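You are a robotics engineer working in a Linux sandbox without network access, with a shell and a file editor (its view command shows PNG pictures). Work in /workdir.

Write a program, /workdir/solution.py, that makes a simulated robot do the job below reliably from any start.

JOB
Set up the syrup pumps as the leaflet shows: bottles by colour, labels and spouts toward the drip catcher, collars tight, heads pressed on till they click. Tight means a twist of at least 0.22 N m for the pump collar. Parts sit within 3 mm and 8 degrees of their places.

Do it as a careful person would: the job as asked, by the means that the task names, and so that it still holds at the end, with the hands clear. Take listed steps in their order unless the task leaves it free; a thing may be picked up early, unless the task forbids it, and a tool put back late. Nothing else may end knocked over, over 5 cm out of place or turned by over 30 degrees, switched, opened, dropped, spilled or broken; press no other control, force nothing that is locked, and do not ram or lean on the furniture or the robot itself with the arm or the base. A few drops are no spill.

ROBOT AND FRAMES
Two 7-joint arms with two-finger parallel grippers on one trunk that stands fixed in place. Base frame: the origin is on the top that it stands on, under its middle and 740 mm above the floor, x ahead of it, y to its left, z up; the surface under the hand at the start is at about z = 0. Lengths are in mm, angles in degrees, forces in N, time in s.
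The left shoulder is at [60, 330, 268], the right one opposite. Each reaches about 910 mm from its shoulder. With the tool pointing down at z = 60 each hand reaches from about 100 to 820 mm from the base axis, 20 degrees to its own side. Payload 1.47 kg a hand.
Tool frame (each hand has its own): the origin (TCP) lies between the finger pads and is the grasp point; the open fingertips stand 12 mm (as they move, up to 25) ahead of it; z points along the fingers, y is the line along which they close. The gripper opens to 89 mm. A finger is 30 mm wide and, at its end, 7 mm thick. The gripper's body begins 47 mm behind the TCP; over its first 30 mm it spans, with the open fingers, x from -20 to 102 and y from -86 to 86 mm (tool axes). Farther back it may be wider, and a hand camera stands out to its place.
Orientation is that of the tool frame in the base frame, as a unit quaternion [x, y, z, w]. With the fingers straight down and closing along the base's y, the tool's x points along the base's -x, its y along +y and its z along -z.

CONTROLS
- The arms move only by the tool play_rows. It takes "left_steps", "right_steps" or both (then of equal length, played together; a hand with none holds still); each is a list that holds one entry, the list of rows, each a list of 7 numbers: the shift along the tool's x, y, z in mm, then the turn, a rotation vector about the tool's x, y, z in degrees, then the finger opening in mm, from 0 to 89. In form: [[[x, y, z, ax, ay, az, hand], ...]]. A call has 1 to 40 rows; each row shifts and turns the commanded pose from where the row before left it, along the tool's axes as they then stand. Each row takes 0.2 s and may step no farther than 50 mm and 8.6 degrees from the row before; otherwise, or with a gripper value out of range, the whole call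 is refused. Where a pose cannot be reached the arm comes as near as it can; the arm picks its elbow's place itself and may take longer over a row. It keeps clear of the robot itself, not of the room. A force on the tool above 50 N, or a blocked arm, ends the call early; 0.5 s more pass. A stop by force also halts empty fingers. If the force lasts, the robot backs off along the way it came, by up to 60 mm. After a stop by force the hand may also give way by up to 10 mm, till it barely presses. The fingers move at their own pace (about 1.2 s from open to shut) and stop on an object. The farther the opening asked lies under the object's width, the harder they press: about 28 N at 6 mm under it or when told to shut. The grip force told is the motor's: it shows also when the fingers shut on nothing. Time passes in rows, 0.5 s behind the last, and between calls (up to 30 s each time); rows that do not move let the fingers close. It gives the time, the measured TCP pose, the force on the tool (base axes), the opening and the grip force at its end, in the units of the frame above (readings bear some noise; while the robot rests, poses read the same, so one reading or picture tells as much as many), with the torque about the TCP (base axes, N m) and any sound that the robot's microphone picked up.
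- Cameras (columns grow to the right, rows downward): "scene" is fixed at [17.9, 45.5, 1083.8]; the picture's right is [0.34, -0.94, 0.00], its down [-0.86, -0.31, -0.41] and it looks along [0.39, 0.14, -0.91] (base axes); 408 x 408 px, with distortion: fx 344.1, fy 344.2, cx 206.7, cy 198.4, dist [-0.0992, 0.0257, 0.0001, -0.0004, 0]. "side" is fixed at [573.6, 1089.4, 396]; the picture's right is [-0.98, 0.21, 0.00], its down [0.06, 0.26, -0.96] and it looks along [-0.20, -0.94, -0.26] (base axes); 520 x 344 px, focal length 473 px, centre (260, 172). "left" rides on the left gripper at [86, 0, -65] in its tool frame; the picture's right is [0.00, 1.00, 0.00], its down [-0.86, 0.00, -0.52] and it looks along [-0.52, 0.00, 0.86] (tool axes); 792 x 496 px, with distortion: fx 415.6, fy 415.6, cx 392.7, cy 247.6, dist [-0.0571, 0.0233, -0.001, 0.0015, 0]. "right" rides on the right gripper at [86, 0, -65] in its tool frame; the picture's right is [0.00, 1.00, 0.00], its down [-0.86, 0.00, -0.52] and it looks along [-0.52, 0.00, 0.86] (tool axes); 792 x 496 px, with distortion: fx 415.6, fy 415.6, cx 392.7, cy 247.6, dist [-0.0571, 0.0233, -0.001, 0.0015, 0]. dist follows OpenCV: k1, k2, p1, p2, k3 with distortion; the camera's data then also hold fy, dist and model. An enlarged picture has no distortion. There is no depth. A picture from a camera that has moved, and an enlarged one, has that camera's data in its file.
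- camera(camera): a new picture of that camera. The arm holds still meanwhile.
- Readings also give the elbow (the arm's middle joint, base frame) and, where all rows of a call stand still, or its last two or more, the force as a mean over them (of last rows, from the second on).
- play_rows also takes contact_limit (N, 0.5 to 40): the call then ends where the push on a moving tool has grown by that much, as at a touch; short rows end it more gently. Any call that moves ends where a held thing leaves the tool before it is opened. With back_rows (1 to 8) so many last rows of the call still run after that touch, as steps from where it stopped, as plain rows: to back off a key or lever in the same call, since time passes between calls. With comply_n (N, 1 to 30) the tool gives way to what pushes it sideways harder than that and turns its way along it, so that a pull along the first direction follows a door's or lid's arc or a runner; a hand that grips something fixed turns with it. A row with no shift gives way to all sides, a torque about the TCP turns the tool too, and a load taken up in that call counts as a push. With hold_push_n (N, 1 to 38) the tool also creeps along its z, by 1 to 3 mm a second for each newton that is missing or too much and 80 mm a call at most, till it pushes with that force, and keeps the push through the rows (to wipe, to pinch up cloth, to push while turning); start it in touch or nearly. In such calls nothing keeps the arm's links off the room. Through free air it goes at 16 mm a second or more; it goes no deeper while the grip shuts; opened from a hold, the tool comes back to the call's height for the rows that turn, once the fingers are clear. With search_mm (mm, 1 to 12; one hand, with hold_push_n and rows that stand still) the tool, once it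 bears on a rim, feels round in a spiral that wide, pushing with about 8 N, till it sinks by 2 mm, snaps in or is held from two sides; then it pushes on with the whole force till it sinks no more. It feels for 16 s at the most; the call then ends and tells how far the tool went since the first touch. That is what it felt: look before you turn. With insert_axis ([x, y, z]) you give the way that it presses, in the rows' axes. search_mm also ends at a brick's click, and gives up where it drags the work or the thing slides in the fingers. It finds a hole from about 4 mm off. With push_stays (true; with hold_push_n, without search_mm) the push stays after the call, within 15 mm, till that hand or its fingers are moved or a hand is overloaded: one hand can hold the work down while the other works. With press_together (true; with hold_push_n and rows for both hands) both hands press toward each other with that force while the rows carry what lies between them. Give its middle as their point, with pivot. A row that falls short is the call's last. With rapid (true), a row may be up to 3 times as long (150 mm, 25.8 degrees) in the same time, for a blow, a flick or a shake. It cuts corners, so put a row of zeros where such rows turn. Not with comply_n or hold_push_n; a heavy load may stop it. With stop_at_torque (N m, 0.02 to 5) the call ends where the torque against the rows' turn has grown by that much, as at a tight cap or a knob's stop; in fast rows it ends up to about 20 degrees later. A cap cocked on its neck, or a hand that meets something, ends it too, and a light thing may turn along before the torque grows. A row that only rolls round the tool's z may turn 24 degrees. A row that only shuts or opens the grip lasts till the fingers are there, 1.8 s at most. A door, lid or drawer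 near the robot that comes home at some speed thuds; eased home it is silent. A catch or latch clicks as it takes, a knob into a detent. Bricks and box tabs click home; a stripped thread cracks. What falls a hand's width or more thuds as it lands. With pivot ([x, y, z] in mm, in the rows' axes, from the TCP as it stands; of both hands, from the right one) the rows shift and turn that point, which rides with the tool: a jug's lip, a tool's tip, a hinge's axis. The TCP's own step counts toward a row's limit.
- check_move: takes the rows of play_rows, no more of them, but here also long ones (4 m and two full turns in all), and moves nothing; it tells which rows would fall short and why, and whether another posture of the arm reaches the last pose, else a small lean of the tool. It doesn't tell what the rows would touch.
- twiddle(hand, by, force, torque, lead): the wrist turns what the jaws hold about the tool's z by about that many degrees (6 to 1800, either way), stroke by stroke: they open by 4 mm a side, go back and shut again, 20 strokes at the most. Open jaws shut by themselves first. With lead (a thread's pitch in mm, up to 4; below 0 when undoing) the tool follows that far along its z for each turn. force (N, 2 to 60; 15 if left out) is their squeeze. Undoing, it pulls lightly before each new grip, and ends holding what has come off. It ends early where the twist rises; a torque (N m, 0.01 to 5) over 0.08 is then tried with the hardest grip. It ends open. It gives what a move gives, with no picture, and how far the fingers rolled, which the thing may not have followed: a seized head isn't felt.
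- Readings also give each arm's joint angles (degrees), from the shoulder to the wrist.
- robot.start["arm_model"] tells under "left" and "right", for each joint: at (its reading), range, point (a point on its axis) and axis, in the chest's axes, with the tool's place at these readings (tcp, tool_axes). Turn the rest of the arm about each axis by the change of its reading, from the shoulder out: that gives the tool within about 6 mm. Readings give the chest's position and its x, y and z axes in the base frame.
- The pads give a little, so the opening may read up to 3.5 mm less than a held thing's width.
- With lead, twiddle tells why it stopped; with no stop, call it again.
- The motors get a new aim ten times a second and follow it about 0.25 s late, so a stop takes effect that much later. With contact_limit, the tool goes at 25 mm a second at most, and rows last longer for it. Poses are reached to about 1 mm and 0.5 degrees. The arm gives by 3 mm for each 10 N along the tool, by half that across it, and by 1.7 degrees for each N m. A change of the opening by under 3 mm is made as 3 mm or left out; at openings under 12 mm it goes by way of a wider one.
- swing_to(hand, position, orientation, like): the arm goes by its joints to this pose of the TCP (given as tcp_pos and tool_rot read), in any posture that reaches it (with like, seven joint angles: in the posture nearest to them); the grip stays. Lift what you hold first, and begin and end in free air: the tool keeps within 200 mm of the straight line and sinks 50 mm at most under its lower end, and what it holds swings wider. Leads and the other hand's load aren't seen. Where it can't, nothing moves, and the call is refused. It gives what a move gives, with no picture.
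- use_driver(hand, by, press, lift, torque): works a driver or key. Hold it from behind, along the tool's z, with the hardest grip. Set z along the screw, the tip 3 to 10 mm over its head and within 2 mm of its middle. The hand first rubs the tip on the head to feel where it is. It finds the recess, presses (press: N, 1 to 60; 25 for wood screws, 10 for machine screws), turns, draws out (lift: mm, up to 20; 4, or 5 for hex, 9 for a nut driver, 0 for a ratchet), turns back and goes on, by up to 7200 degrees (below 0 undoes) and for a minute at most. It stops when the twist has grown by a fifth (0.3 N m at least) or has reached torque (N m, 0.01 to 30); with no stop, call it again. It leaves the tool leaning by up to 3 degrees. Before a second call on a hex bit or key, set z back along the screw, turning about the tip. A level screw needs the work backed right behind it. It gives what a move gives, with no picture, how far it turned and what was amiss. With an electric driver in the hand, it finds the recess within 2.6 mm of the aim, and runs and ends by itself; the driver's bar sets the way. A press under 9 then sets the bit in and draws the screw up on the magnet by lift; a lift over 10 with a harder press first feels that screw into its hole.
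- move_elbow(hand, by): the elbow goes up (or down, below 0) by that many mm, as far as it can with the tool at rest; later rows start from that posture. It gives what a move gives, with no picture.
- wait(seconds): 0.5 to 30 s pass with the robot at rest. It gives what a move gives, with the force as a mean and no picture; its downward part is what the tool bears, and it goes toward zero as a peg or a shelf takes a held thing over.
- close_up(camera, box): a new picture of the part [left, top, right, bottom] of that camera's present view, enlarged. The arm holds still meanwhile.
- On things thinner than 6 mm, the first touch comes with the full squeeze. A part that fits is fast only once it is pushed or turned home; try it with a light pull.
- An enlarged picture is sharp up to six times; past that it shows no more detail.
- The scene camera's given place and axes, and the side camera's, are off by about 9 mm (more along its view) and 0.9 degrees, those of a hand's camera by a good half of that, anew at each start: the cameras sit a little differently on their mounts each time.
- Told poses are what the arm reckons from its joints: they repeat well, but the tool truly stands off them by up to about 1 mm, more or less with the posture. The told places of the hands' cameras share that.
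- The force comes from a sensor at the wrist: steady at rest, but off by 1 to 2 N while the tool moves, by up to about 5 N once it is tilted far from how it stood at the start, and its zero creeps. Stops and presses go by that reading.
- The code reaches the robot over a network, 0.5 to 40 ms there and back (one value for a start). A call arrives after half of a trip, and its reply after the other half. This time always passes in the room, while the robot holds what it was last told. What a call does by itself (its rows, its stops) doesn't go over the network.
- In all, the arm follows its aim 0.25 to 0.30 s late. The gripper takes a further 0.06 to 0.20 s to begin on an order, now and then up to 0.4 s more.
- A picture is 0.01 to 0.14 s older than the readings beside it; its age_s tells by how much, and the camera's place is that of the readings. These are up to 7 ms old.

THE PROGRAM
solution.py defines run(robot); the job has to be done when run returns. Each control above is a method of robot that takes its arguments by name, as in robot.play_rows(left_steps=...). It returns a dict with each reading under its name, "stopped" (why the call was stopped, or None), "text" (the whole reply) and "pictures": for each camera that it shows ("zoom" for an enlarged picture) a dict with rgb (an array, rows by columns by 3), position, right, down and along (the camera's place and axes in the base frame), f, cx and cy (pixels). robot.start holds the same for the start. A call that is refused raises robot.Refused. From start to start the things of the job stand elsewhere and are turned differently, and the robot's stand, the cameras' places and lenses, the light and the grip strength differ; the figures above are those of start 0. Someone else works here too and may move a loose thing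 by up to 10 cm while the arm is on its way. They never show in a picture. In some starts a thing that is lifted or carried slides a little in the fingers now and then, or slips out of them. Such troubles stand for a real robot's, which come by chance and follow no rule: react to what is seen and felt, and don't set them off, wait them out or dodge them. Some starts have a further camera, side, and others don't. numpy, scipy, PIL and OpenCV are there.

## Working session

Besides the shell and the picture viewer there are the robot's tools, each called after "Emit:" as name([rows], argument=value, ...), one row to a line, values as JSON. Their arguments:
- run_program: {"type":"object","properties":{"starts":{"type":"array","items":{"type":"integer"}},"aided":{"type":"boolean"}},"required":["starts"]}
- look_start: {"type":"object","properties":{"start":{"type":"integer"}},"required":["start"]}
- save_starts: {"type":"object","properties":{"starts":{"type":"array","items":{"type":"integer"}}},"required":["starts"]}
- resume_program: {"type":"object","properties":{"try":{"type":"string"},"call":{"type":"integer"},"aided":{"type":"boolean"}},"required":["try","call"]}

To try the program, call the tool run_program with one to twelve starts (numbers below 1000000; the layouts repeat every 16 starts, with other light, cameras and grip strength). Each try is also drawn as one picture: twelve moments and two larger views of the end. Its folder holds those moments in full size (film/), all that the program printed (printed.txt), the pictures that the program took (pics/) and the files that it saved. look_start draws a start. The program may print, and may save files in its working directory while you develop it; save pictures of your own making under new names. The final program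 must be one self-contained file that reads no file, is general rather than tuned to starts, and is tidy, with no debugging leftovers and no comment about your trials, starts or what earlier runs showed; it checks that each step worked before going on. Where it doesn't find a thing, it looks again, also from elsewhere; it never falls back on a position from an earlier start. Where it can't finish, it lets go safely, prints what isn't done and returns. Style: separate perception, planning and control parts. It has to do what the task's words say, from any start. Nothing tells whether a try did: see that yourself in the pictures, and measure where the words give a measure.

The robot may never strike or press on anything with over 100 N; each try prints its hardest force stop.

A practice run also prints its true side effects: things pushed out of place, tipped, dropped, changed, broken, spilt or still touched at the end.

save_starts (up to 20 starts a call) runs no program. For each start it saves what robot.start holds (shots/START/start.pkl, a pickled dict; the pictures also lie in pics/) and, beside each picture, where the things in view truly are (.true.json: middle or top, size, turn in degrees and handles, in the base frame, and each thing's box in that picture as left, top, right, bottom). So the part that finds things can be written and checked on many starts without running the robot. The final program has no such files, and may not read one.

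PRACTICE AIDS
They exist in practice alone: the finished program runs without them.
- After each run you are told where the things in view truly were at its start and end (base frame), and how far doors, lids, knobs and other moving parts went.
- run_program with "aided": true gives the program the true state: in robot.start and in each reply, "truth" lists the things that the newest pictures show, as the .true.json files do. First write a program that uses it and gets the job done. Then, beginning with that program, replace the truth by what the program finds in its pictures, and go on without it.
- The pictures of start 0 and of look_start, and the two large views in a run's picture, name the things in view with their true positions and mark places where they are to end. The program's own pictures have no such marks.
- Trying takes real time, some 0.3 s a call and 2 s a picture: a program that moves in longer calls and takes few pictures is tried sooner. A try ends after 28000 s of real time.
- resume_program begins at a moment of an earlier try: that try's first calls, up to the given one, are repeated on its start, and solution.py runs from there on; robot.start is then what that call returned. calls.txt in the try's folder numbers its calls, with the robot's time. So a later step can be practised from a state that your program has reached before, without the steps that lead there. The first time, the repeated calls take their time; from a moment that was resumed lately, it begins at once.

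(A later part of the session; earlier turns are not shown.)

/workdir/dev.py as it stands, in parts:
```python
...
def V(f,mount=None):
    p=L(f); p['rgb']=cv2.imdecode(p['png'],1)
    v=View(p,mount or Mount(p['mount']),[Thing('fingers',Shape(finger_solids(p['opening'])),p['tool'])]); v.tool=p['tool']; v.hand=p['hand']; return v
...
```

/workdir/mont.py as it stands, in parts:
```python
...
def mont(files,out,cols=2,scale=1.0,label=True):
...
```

```bash
cd /workdir; for f in runs/0[234]*_start*/log.txt; do grep -B1 "placed catcher" $f | grep -v "^--" | paste - - | sed -E "s|^|$(basename $(dirname $f)) |" | sed -E 's/sight catcher \[\[//; s/ +/ /g' | cut -c1-210; done | awk '{for(i=1;i<=NF;i++) if($i=="share") print $(i+1), $0}' | sort -n | cut -c1-220 | awk 'NR<=22 || NR%12==0'; grep -l "hold_push_n': 4" runs/*/log.txt
```

```text
0.27 032_start54 v120 353.96 252.32 13.33] yaw 131.45 tilt 0.0 share 0.27 n 195] [ 0.31 0.04 5.33 -0. -0. 1.34]	 v120 placed catcher (((297.00 318.00 21.00) -49.00 3 (8.00 35.00)))
0.52 032_start54 v113 351.06 251.45 14.35] yaw 130.11 tilt 0.0 share 0.52 n 194] [ 1.08 1.85 6.35 -0. -0. -0.32]	 v113 placed catcher (((297.00 318.00 21.00) -49.00 3 (8.00 35.00)))
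0.57 044_start98 v133 189.3 258.17 7.75] yaw 55.99 tilt 0.0 share 0.57 n 220] [-1.51 -2.19 -0.25 0. 0. 0.07]	 v133 placed catcher (((185.00 256.00 20.00) -123.00 2 (8.00 31.00)))
0.58 044_start98 v126 183.87 257.75 11.16] yaw 55.92 tilt 0.0 share 0.58 n 219] [-4.88 1.02 3.16 0. -0. -1.04]	 v126 placed catcher (((184.00 256.00 20.00) -123.00 2 (8.00 31.00)))
0.65 043_start98 v119 187.22 262.69 14.13] yaw 56.95 tilt 0.0 share 0.65 n 220] [-0.21 0.82 6.13 0. 0. -0.19]	 v119 placed catcher (((183.00 257.00 20.00) -123.00 2 (8.00 31.00)))
0.73 029_start21 v108 366.33 234.13 12.45] yaw 41.27 tilt 0.0 share 0.73 n 195] [-1.91 0.81 4.45 0. -0. -0.45]	 v108 placed catcher 1 (((373.00 240.00 20.00) 42.00 2 (8.00 31.00)))
0.77 029_start30 v100 433.79 216.45 12.58] yaw 149.18 tilt 0.0 share 0.77 n 193] [ 1.34 -0.56 4.58 -0. -0. 0.16]	 v100 placed catcher 1 (((427.00 221.00 20.00) -31.00 2 (8.00 31.00)))
0.82 029_start20 v103 361.4 195.84 12.28] yaw -4.64 tilt 0.0 share 0.82 n 197] [-0.22 -0.93 4.28 -0. -0. 0.21]	 v103 placed catcher 1 (((371.00 195.00 20.00) 175.00 2 (8.00 31.00)))
0.93 030_start21 v108 367.71 235.24 8.47] yaw 41.68 tilt 0.0 share 0.93 n 195] [-0.28 0.75 0.47 0. -0. -0.06]	 v108 placed catcher (((368.00 235.00 17.00) 42.00 0 (8.00 25.00)))
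0.93 033_start69 v109 368.02 235.24 8.54] yaw 41.87 tilt 0.0 share 0.93 n 191] [-0.01 0.61 0.54 0. -0. 0.02]	 v109 placed catcher (((368.00 235.00 17.00) 42.00 0 (8.00 25.00)))
0.94 031_start16 v96 261.58 221.03 8.33] yaw 151.11 tilt 0.0 share 0.94 n 197] [ 0.23 0.97 0.33 -0. 0. -0.06]	 v96 placed catcher (((263.00 222.00 17.00) -29.00 0 (8.00 25.00)))
0.94 031_start21 v108 367.49 235.13 8.3 ] yaw 41.67 tilt 0.0 share 0.94 n 195] [-0.32 0.84 0.3 0. 0. -0.02]	 v108 placed catcher (((368.00 235.00 17.00) 42.00 0 (8.00 25.00)))
0.94 031_start40 v104 326.29 318.55 8.29] yaw 123.94 tilt 0.0 share 0.94 n 220] [-0.08 1.12 0.29 0. 0. -0.05]	 v104 placed catcher (((327.00 318.00 17.00) -56.00 0 (8.00 25.00)))
0.94 033_start70 v112 353.42 254.61 9.16] yaw 130.80 tilt 0.0 share 0.94 n 181] [-0.03 0.71 1.16 -0. 0. 0.16]	 v112 placed catcher (((353.00 253.00 17.00) -49.00 0 (8.00 25.00)))
0.94 039_start95 v102 487.15 193.16 8.83] yaw 125.12 tilt 0.0 share 0.94 n 220] [-0.44 -0.15 0.83 -0. -0. 0.23]	 v102 placed catcher (((487.00 193.00 17.00) -55.00 0 (8.00 25.00)))
0.94 040_start101 v110 370.38 235.32 9.08] yaw 41.57 tilt 0.0 share 0.94 n 189] [ 0.17 0.59 1.08 0. -0. -0.05]	 v110 placed catcher (((369.00 235.00 17.00) 42.00 0 (8.00 25.00)))
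0.95 026_start16 v269 264.05 221.94 6.52] yaw 151.41 tilt 0.0 share 0.95 n 201] [ 1.85 -2.67 -1.48 0. 0. -0.17]	 v269 placed catcher 1 (((265.00 223.00 17.00) -29.00 0 (8.00 25.00)))
0.95 029_start23 v105 347.53 217.08 8.96] yaw 61.13 tilt 0.0 share 0.95 n 189] [-0.94 0.78 0.96 -0. -0. 0.08]	 v105 placed catcher 1 (((346.00 217.00 17.00) -119.00 0 (8.00 25.00)))
0.95 029_start24 v104 326.45 316.95 9.13] yaw 123.86 tilt 0.0 share 0.95 n 220] [-0.82 1.01 1.13 -0. -0. -0.03]	 v104 placed catcher 1 (((327.00 318.00 17.00) -56.00 0 (8.00 25.00)))
0.95 029_start27 v104 367.44 213.95 8.3 ] yaw -165.85 tilt 0.0 share 0.95 n 195] [ 0.4 0.6 0.3 0. 0. -0.12]	 v104 placed catcher 1 (((368.00 214.00 17.00) -166.00 0 (8.00 25.00)))
0.95 029_start28 v104 392.09 144.38 8.47] yaw 146.66 tilt 0.0 share 0.95 n 197] [-0.91 0.97 0.47 0. -0. 0.08]	 v104 placed catcher 1 (((391.00 145.00 17.00) -33.00 0 (8.00 25.00)))
0.95 030_start24 v104 326.29 317.03 8.96] yaw 123.96 tilt 0.0 share 0.95 n 220] [-0.99 1.15 0.96 -0. -0. 0.03]	 v104 placed catcher (((327.00 318.00 17.00) -56.00 0 (8.00 25.00)))
0.95 032_start58 v100 354.59 100.68 8.56] yaw 146.62 tilt 0.0 share 0.95 n 189] [ 0.65 0.97 0.56 -0. 0. -0.06]	 v100 placed catcher (((355.00 100.00 17.00) -33.00 0 (8.00 25.00)))
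0.96 030_start30 v290 434.33 216.37 8.37] yaw -30.88 tilt 0.0 share 0.96 n 189] [-0.63 0.97 0.37 0. -0. 0.04]	 v290 placed catcher (((436.00 216.00 17.00) 149.00 0 (8.00 25.00)))
0.96 034_start76 v105 390.6 146.38 9.03] yaw 146.81 tilt 0.0 share 0.96 n 193] [ 0.46 0.71 1.03 0. 0. -0.06]	 v105 placed catcher (((390.00 145.00 17.00) -33.00 0 (8.00 25.00)))
0.97 029_start31 v103 486.02 194.59 8.35] yaw 124.75 tilt 0.0 share 0.97 n 220] [ 0.68 -0.52 0.35 0. 0. 0.05]	 v103 placed catcher 1 (((487.00 194.00 17.00) -55.00 0 (8.00 25.00)))
0.98 031_start22 v108 354.87 252.31 9.29] yaw 130.50 tilt 0.0 share 0.98 n 199] [-1.1 1.13 1.29 0. -0. 0.04]	 v108 placed catcher (((354.00 253.00 17.00) -49.00 0 (8.00 25.00)))
1.00 029_start19 v104 428.34 216.61 8.84] yaw 23.75 tilt 0.0 share 1.00 n 195] [-0.29 1.15 0.84 -0. 0. 0.01]	 v104 placed catcher 1 (((429.00 217.00 17.00) -156.00 0 (8.00 25.00)))
runs/032_start54/log.txt
runs/044_start98/log.txt
```

```bash
cd /workdir; sed -n '/^CADDY_TOP/,/^BOTTLE/p' src/b_models.py | head -60; cat x/zm.py | head -20; cd x; python3 -c "
from cp import *
import inspect
print(inspect.getsource(draw)); print(inspect.getsource(mont))" 2>&1 | head -40
```

```text
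import sys,glob,os,re
from PIL import Image,ImageDraw
d=sys.argv[1]; lo,hi=int(sys.argv[2]),int(sys.argv[3]); kind=sys.argv[4] if len(sys.argv)>4 else 'zoom'
fs=sorted([f for f in glob.glob(d+'/pics/*_%s.png'%kind) if lo<=int(os.path.basename(f).split('_')[0])<=hi],key=lambda f:int(os.path.basename(f).split('_')[0]))
n=len(fs); cols=int(sys.argv[5]) if len(sys.argv)>5 else 6; w=1560//cols
rows=(n+cols-1)//cols
M=Image.new('RGB',(cols*w,rows*w))
for i,f in enumerate(fs):
    im=Image.open(f).convert('RGB'); im.thumbnail((w,w)); ImageDraw.Draw(im).text((3,3),os.path.basename(f),fill=(255,255,0)); M.paste(im,((i%cols)*w,(i//cols)*w))
M.save('/workdir/v/m.png'); print(n,M.size)
def draw(view,things,others=(),gamma=.7):
    im=(255*(view.rgb[...,::-1]/255)**gamma).astype(np.uint8).copy()
    for t in things:
        o=Outline(view,t,[x for x in others if x is not t])
        if not len(o): continue
        off,cl=o.nearest_edges(max(1.2,.5*o.scale))
        for u,c in zip(o.pixels,cl): cv2.circle(im,tuple((u*16).astype(int)),16,(0,255,255) if c>CLEAR_EDGE else (255,0,255),-1,cv2.LINE_AA,4)
    return im

def mont(files,out,cols=2,scale=1.0,label=True):
    ims=[cv2.imread(f) if isinstance(f,str) else f for f in files]
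    ims=[cv2.resize(i,None,fx=scale,fy=scale,interpolation=cv2.INTER_AREA if scale<1 else cv2.INTER_CUBIC) for i in ims]
    h=max(i.shape[0] for i in ims); w=max(i.shape[1] for i in ims)
    rows=(len(ims)+cols-1)//cols
    M=np.zeros((rows*h,cols*w,3),np.uint8)
    for k,i in enumerate(ims):
        r,c=divmod(k,cols); M[r*h:r*h+i.shape[0],c*w:c*w+i.shape[1]]=i
        if label and isinstance(files[k],str): cv2.putText(M,files[k].split('/')[-1][:-4],(c*w+4,r*h+14),0,0.5,(0,255,255),1)
    cv2.imwrite(out,M)
```

```bash
cd /workdir; sed -n '205,250p' src/b_models.py; cd x; OMP_NUM_THREADS=1 python3 -c "
from cp import *
ims=[]
for f in ('043_start98/v119','044_start98/v133'):
    v=V('/workdir/runs/'+f+'.pkl'); ims.append((255*(v.rgb[...,::-1]/255)**.7).astype(np.uint8))
mont(ims,'/workdir/v/m.png',cols=2)
"; grep -n "RESTING" -A10 ../src/d_survey.py | head -40
```

```text
    @property
    def standing(self):
        return tilt_of(self.pose) < 15


def joined(name, things):
    """The things as one, at the pose of the first."""
    back = inverse(things[0].pose)
    return Thing(name, Shape([Posed(thing.shape, back @ thing.pose) for thing in things]), things[0].pose)


POCKETS_X, POCKET_Y, POCKET_HALF, POCKET_FLOOR, CADDY_TOP = (-85.0, 0.0, 85.0), 32.5, 25.5, 10.0, 34.0
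TRAY_Y, TRAY_FLOOR, TRAY_RIM = -37.5, 8.0, 14.0
LEAFLET_COLOURS = ("red", "green", "orange")

CADDY = Shape(
    [Block((-130, 130), (-72.5, -2.5), (0, TRAY_RIM)), Block((-130, 130), (-2.5, 72.5), (0, CADDY_TOP))],
    [line for x in POCKETS_X for line in frame((x - POCKET_HALF, x + POCKET_HALF),
                                               (POCKET_Y - POCKET_HALF, POCKET_Y + POCKET_HALF), CADDY_TOP, 1, 5.0)]
    + frame((-110.5, 110.5), (TRAY_Y - 25.5, TRAY_Y + 25.5), TRAY_RIM, 1, 9.0)
    + frame((-130, 130), (-2.5, 72.5), CADDY_TOP, 0, 10.0)
    + frame((-130, 130), (-72.5, -2.5), TRAY_RIM, 0, 10.0)[::2]
    + frame((-130, 130), (-72.5, -2.5), TRAY_RIM, 0, 10.0)[3:],
    outlined=False)

SLOT_PITCH, CATCHER_TOP = 210 / 26, 16.6
SLOTS_X = (np.arange(26) - 12.5) * SLOT_PITCH
CATCHER_PAN = Block((-110, 110), (-25, 25), (0, CATCHER_TOP), 1.0, step=8.0)
CATCHER_GRID = frame((-105, 105), (-20, 20), CATCHER_TOP, 0, 8.0)
CATCHER = Shape(
    [CATCHER_PAN],
    CATCHER_GRID
    + [Line((x + side * 1.6, -13, CATCHER_TOP), (x + side * 1.6, 13, CATCHER_TOP), (side, 0, 0), 1, 12.0)
       for x in SLOTS_X for side in (-1, 1)]
    + [Line((x - 1, side * 15.2, CATCHER_TOP), (x + 1, side * 15.2, CATCHER_TOP), (0, side, 0), 1)
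       for x in SLOTS_X for side in (-1, 1)],
    outlined=False)

SHOULDER_Z, NECK_Z = 105.0, 128.0
BOTTLE = Shape([Block((-24.6, 24.6), (-24.6, 24.6), (0, SHOULDER_Z), 3.1),
                Lathe([(14, SHOULDER_Z), (14, NECK_Z - 0.6)])], [Ring(10.35, NECK_Z - 0.6, 1)])

FLANGE_Z, RACK_TOP = 111.0, 128.0
BODY = Shape([Lathe([(3.05, 0), (3.05, 75.5), (9.65, 76.5), (9.65, FLANGE_Z), (13.5, FLANGE_Z), (13.5, 114.4),
                     (7.6, 114.4), (7.6, 127.6), (5.6, 128), (5.6, 161.5), (3.8, 163)])], [Ring(3.8, 163, count=16)])

132:RESTING = {"catcher": [(0, 0)], "bottle": [(0, 0), (90, 0)], "body": [(84.6, 0)],
133-           "collar": [(0, 0), (90, 0), (180, 0)], "spring": [(0, 0), (90, 0)],
134-           "head": [(0, 0), (78.7, 12), (78.7, 168), (180, 0)]}
135-LEANING = {"catcher": [(8, 0), (22, 90)],
136-           "bottle": [(18, 0), (32, 0), (72, 0), (108, 0), (90, 20), (90, 45), (90, 70)],
137-           "body": [(0, 0), (58, 0), (73, 0), (97, 0), (110, 0)],
138-           "collar": [(28, 0), (65, 0), (115, 0), (152, 0)], "spring": [],
139-           "head": [(165, 90), (165, 270), *((78.7, 90 + side * by) for side in (-1, 1) for by in (90, 104, 118, 135))]}
140-# The share of its edge samples from which on a part is taken to be recognised.
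141-TELLING = {"catcher": 0.58, "bottle": 0.57, "body": 0.63, "collar": 0.58, "spring": 0.56, "head": 0.47}
142-LENIENCE = 0.13     # less will do where something is known to lie
--
154:    for attitude in RESTING[name] + LEANING[name]:
155-        tries, rest = [], resting(shape, *attitude)
156-        for yaw in spaced(0, 360, np.degrees(5 / shape.radius))[1:]:
157-            thing = Thing(name, shape, upright(*centre, yaw) @ rest)
158-            shifts = feet - centre + np.outer(ground.lifts(thing, feet - centre), UP)
159-            scores, count = map(sum, zip(*(edges.scores(thing, shifts) for edges in maps)))
160-            tries.append((scores.max() / (count + 20), attitude, twist(*shifts[scores.argmax()]) @ thing.pose))
161-        guesses += sorted(tries, key=lambda found: -found[0])[:3]
162-    return [guess[1:] for guess in sorted(guesses, key=lambda found: -found[0])[:10]]
163-
164-
```

View /workdir/v/m.png

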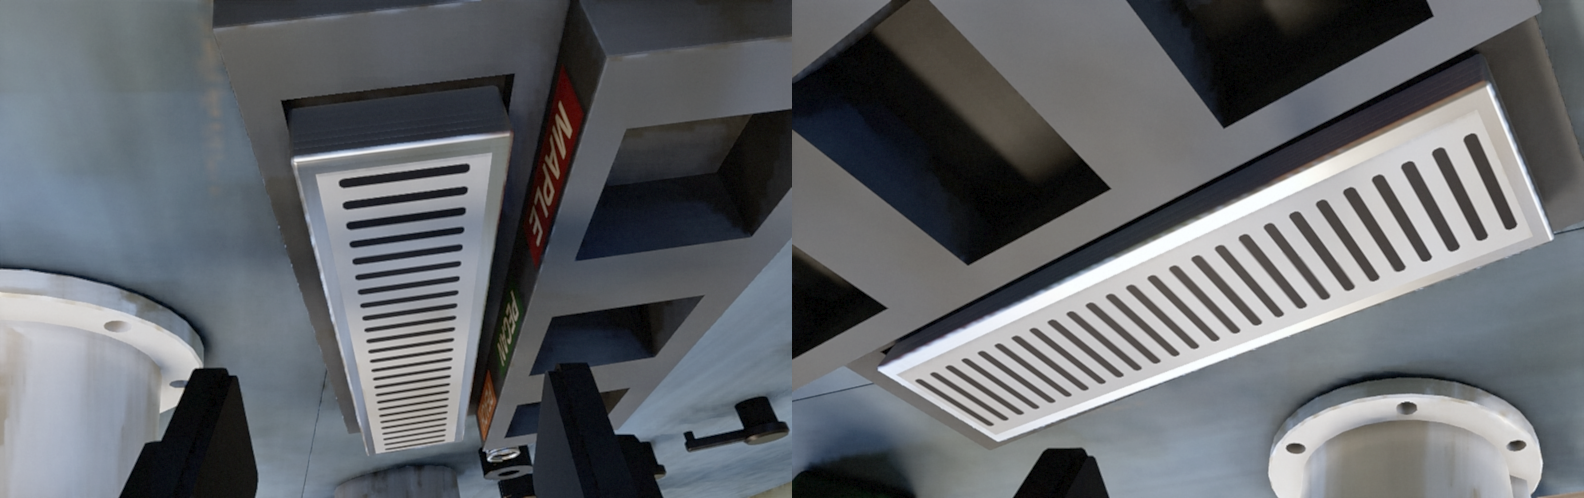

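```bash
cd /workdir; sed -n '/^class Fitter/,/^def fit/p' src/c_vision.py; sed -n '164,200p' src/d_survey.py; sed -n '/    def check_loose/,/    def sits/p' src/d_survey.py
```

```text
class Fitter:
    """Moves a thing in the axes of a frame till its edges lie on those in the views."""

    def __init__(self, thing, views, others=(), axes=None):
        self.thing, self.views, self.others = thing, views, [other for other in others if other is not thing]
        self.axes = thing.pose if axes is None else axes
        self.held = inverse(self.axes) @ thing.pose
        self.change = np.zeros(6)

    def pose(self, change):
        return self.axes @ twist(*change) @ self.held

    def outlines(self):
        moved = self.thing.at(self.pose(self.change))
        return [outline for view in self.views if len(outline := Outline(view, moved, self.others))]

    def slopes(self, outline):
        return np.stack([outline.offsets(self.pose(self.change + 0.1 * axis)) * 10 for axis in np.eye(6)], 1)

    def search(self, spread):
        """Jumps to the best of many changes scattered within the spread."""
        free = np.count_nonzero(spread)
        count = {1: 128, 2: 1024, 3: 4096}.get(free, 8192)
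        changes = np.zeros((count, 6))
        changes[1:, spread > 0] = SCATTER[1:count, :free] * spread[spread > 0]
        scores = -0.01 * np.sum((changes / np.maximum(spread, 1e-6)) ** 2, axis=1)
        for outline in self.outlines():
            moves = (self.slopes(outline) @ changes.T).astype(np.float32)
            offsets, clear = outline.profiles(np.abs(moves).max() + 1)
            step = offsets[1] - offsets[0]
            gap = 1.7 * moves.std() / count ** (1 / free) / step
            clear = ndimage.maximum_filter1d(clear, 2 * int(0.7 * gap) + 1, axis=1)
            clear = ndimage.gaussian_filter1d(clear, max(0.5 * gap, 0.5), axis=1)
            scores += np.take_along_axis(clear, np.rint((moves - offsets[0]) / step).astype(int), 1).sum(0)
        self.change = self.change + changes[scores.argmax()]

    def settle(self, slack, reach):
        """One robust least-squares step toward the nearest edges; slack is how far each axis may be off."""
        slopes, misses, weights = [np.zeros((0, 6))], [np.zeros(0)], [np.zeros(0)]
        for outline in self.outlines():
            within = max(1.5, reach * outline.scale)
            offsets, clear = outline.nearest_edges(within)
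            slopes.append(self.slopes(outline) / within)
            misses.append(offsets / within)
            weights.append(clear * (clear > CLEAR_EDGE / 2))
        slopes, misses, weights = np.vstack(slopes), np.concatenate(misses), np.concatenate(weights)
        stiffness, step = 1 / np.maximum(slack, 1e-4) ** 2, np.zeros(6)
        for _ in range(8):
            trust = weights / (1 + ((misses - slopes @ step) / 0.35) ** 2)
            step = np.linalg.solve(slopes.T * trust @ slopes + np.diag(stiffness),
                                   slopes.T * trust @ misses - stiffness * self.change)
        self.change = self.change + step

    def match(self):
        shown = [np.zeros(0, bool)]
        for outline in self.outlines():
            within = max(1.2, 0.5 * outline.scale)
            offsets, clear = outline.nearest_edges(within)
            shown.append((clear > CLEAR_EDGE) & (np.abs(offsets) < within))
        shown = np.concatenate(shown)
        return Match(self.pose(self.change), float(shown.sum() / max(len(shown), 1)), len(shown))


def fit(thing, views, spread, slack=(0,) * 6, others=(), axes=None):

def recognise(name, feet, views, others):
    """The best match of a part that lies in any way over the feet. The odder the pose, the less its share counts."""
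    shape, matches = PARTS[name], [Match(np.eye(4), 0.0, 0)]

    def refine(pose, spread, doubt):
        """The best pose within the spread. A doubtful one counts as a match only if it leans on something."""
        thing = Thing(name, shape, pose)
        thing = thing.at(fit(thing, views, spread, others=others, axes=twist(*thing.middle)).pose)
        if not doubt or min(other.distance(mapped(thing.pose, shape.skin)).min() for other in others) < 6:
            match = loose_match(thing, views, others)
            matches.append(replace(match, share=match.share - doubt - 25 / max(match.count, 1)))
        return thing.pose

    for attitude, pose in rough_poses(name, feet, views, others):
        rise = 3.0 * (pose[2, 3] > resting(shape, *attitude)[2, 3] + 0.5)
        level = refine(pose, (3, 3, rise, 0, 0, 230 / shape.radius), 0.05 * (attitude in LEANING[name]))
        refine(level, (1.5, 1.5, 2.5 + rise, 9, 9, 3), 0.06)
    refine(max(matches, key=lambda match: match.share).pose, (3, 3, 4, 9, 9, 4), 0.06)
    return max(matches, key=lambda match: match.share)


def overturned(collar, view, others):
    """Whether the view shows that a collar's narrow and wide holes are the other way round than its pose has them."""
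    own, other = (loose_match(Thing("holes", COLLAR_HOLES, collar.pose @ turn), [view], others)
                  for turn in (np.eye(4), END_OVER_END))
    NOTE("holes", own, other)
    return other.good(max(own.share + 0.3, 0.5))


HUES = {"red": 0.0, "orange": 30.0, "green": 130.0}


def colours_on(views, pose, patch, normal, others):
    """For each view that shows a flat patch, given in the pose's frame: its colours, and how large it shows."""
    points, normal = mapped(pose, patch), pose[:3, :3] @ normal
    for view in views:
    def check_loose(self, views):
        """Forgets the loose parts that the views do not show where they were."""
        for part in list(self.loose):
            match = confirm(part, views, (2, 2, 0, 0, 0, 2), self.things() + ROBOT)
            if match.good(0.55):
                part.pose = match.pose
            else:
                NOTE("gone", part, match)
                self.loose.remove(part)

    def forget_near(self, tool):
        self.loose = [part for part in self.loose if length(part.middle[:2] - tool[:2, 3]) > 90]

    def doubt(self, parts):
        self.loose, self.doubted = [part for part in self.loose if part not in parts], parts

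    def remember(self, views):
        self.first_views, self.first_things = views, [replace(thing) for thing in self.things()]

    def novelties(self, views):
        """Where something shows that was not there at first and is not known: each by its feet and its clearness."""
        def changed(things, others):
            return [thing for thing in things
                    if not any(thing.name == other.name and length(thing.points - other.points, axis=1).max() < 4
                               for other in others)]

        now = self.things()
        patches = new_patches(views, self.first_views, changed(now, self.first_things) + ROBOT,
                              changed(self.first_things, now))
        return [(feet_around(np.c_[piece, np.zeros(len(piece))]), clearness)
                for clearness, points in patches[:5] for piece in pieces(points)]

    def explains(self, feet):
        """Whether a known part lies at the place."""
        return any(part.distance(feet.mean(0)[None])[0] < 20 for part in self.loose)

    def hiding_places(self, near):
        """The feet of the places in the caddy where the part that is due may have come to rest, the near ones first."""
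        name = next(name for name in PARTS if self.open_pockets(name))
        reach, step = (27, 3) if name in ("bottle", "head") else (6, 2)     # these may lean, or stick out sideways
        around = lattice(*[spaced(-reach, reach, step)] * 2, spaced(0, 28, step))
        seats = [mapped(self.place_of(name, pocket), around) for pocket in self.open_pockets(name)]
        tops = [mapped(self.caddy.pose, lattice(x + spaced(-48, 48, 2.5), spaced(-80, 80, 2.5), [0]))
                for x in POCKETS_X]
        return [feet for group in (seats, tops) if self.lacking(name)
                for feet in sorted(group, key=lambda feet: length(feet.mean(0)[:2] - near[:2, 3]))]

    def free_point(self, foot):
        """A point in free air, as near above the foot as may be."""
        points = foot + lattice(spaced(-30, 30, 6), spaced(-30, 30, 6), spaced(15, 75, 6))
        room = np.min([thing.distance(points) for thing in self.things()], axis=0)
        return points[np.argmin(length(points - foot, axis=1) + 10 * np.maximum(15 - room, 0))]

    def examine(self, feet, sure, views):
        """Adds the missing parts that the views show over the feet."""
        while views and self.missing():
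            matches = {name: recognise(name, feet, views, self.things() + ROBOT) for name in self.missing()}
            NOTE("examined", feet.mean(0), sure, len(views), list(matches.items()))
            name = max(matches, key=lambda name: matches[name].share - TELLING[name])
            part = Thing(name, PARTS[name], matches[name].pose)
            if not matches[name].good(TELLING[name] - LENIENCE * sure) or overlaps(part, self.loose + self.doubted):
                return
            self.add(part)
            sure = False

    def name_bottles(self, views):
        bottles = [part for part in self.loose if part.name == "bottle"]
        colours = set(HUES) - {part.colour for part in self.placed.values()}
        for bottle, colour in zip(bottles, name_hues([hue_of_bottle(bottle, views) for bottle in bottles], colours)):
            bottle.colour = colour
        NOTE("stock", self.loose, self.fixtures)
```

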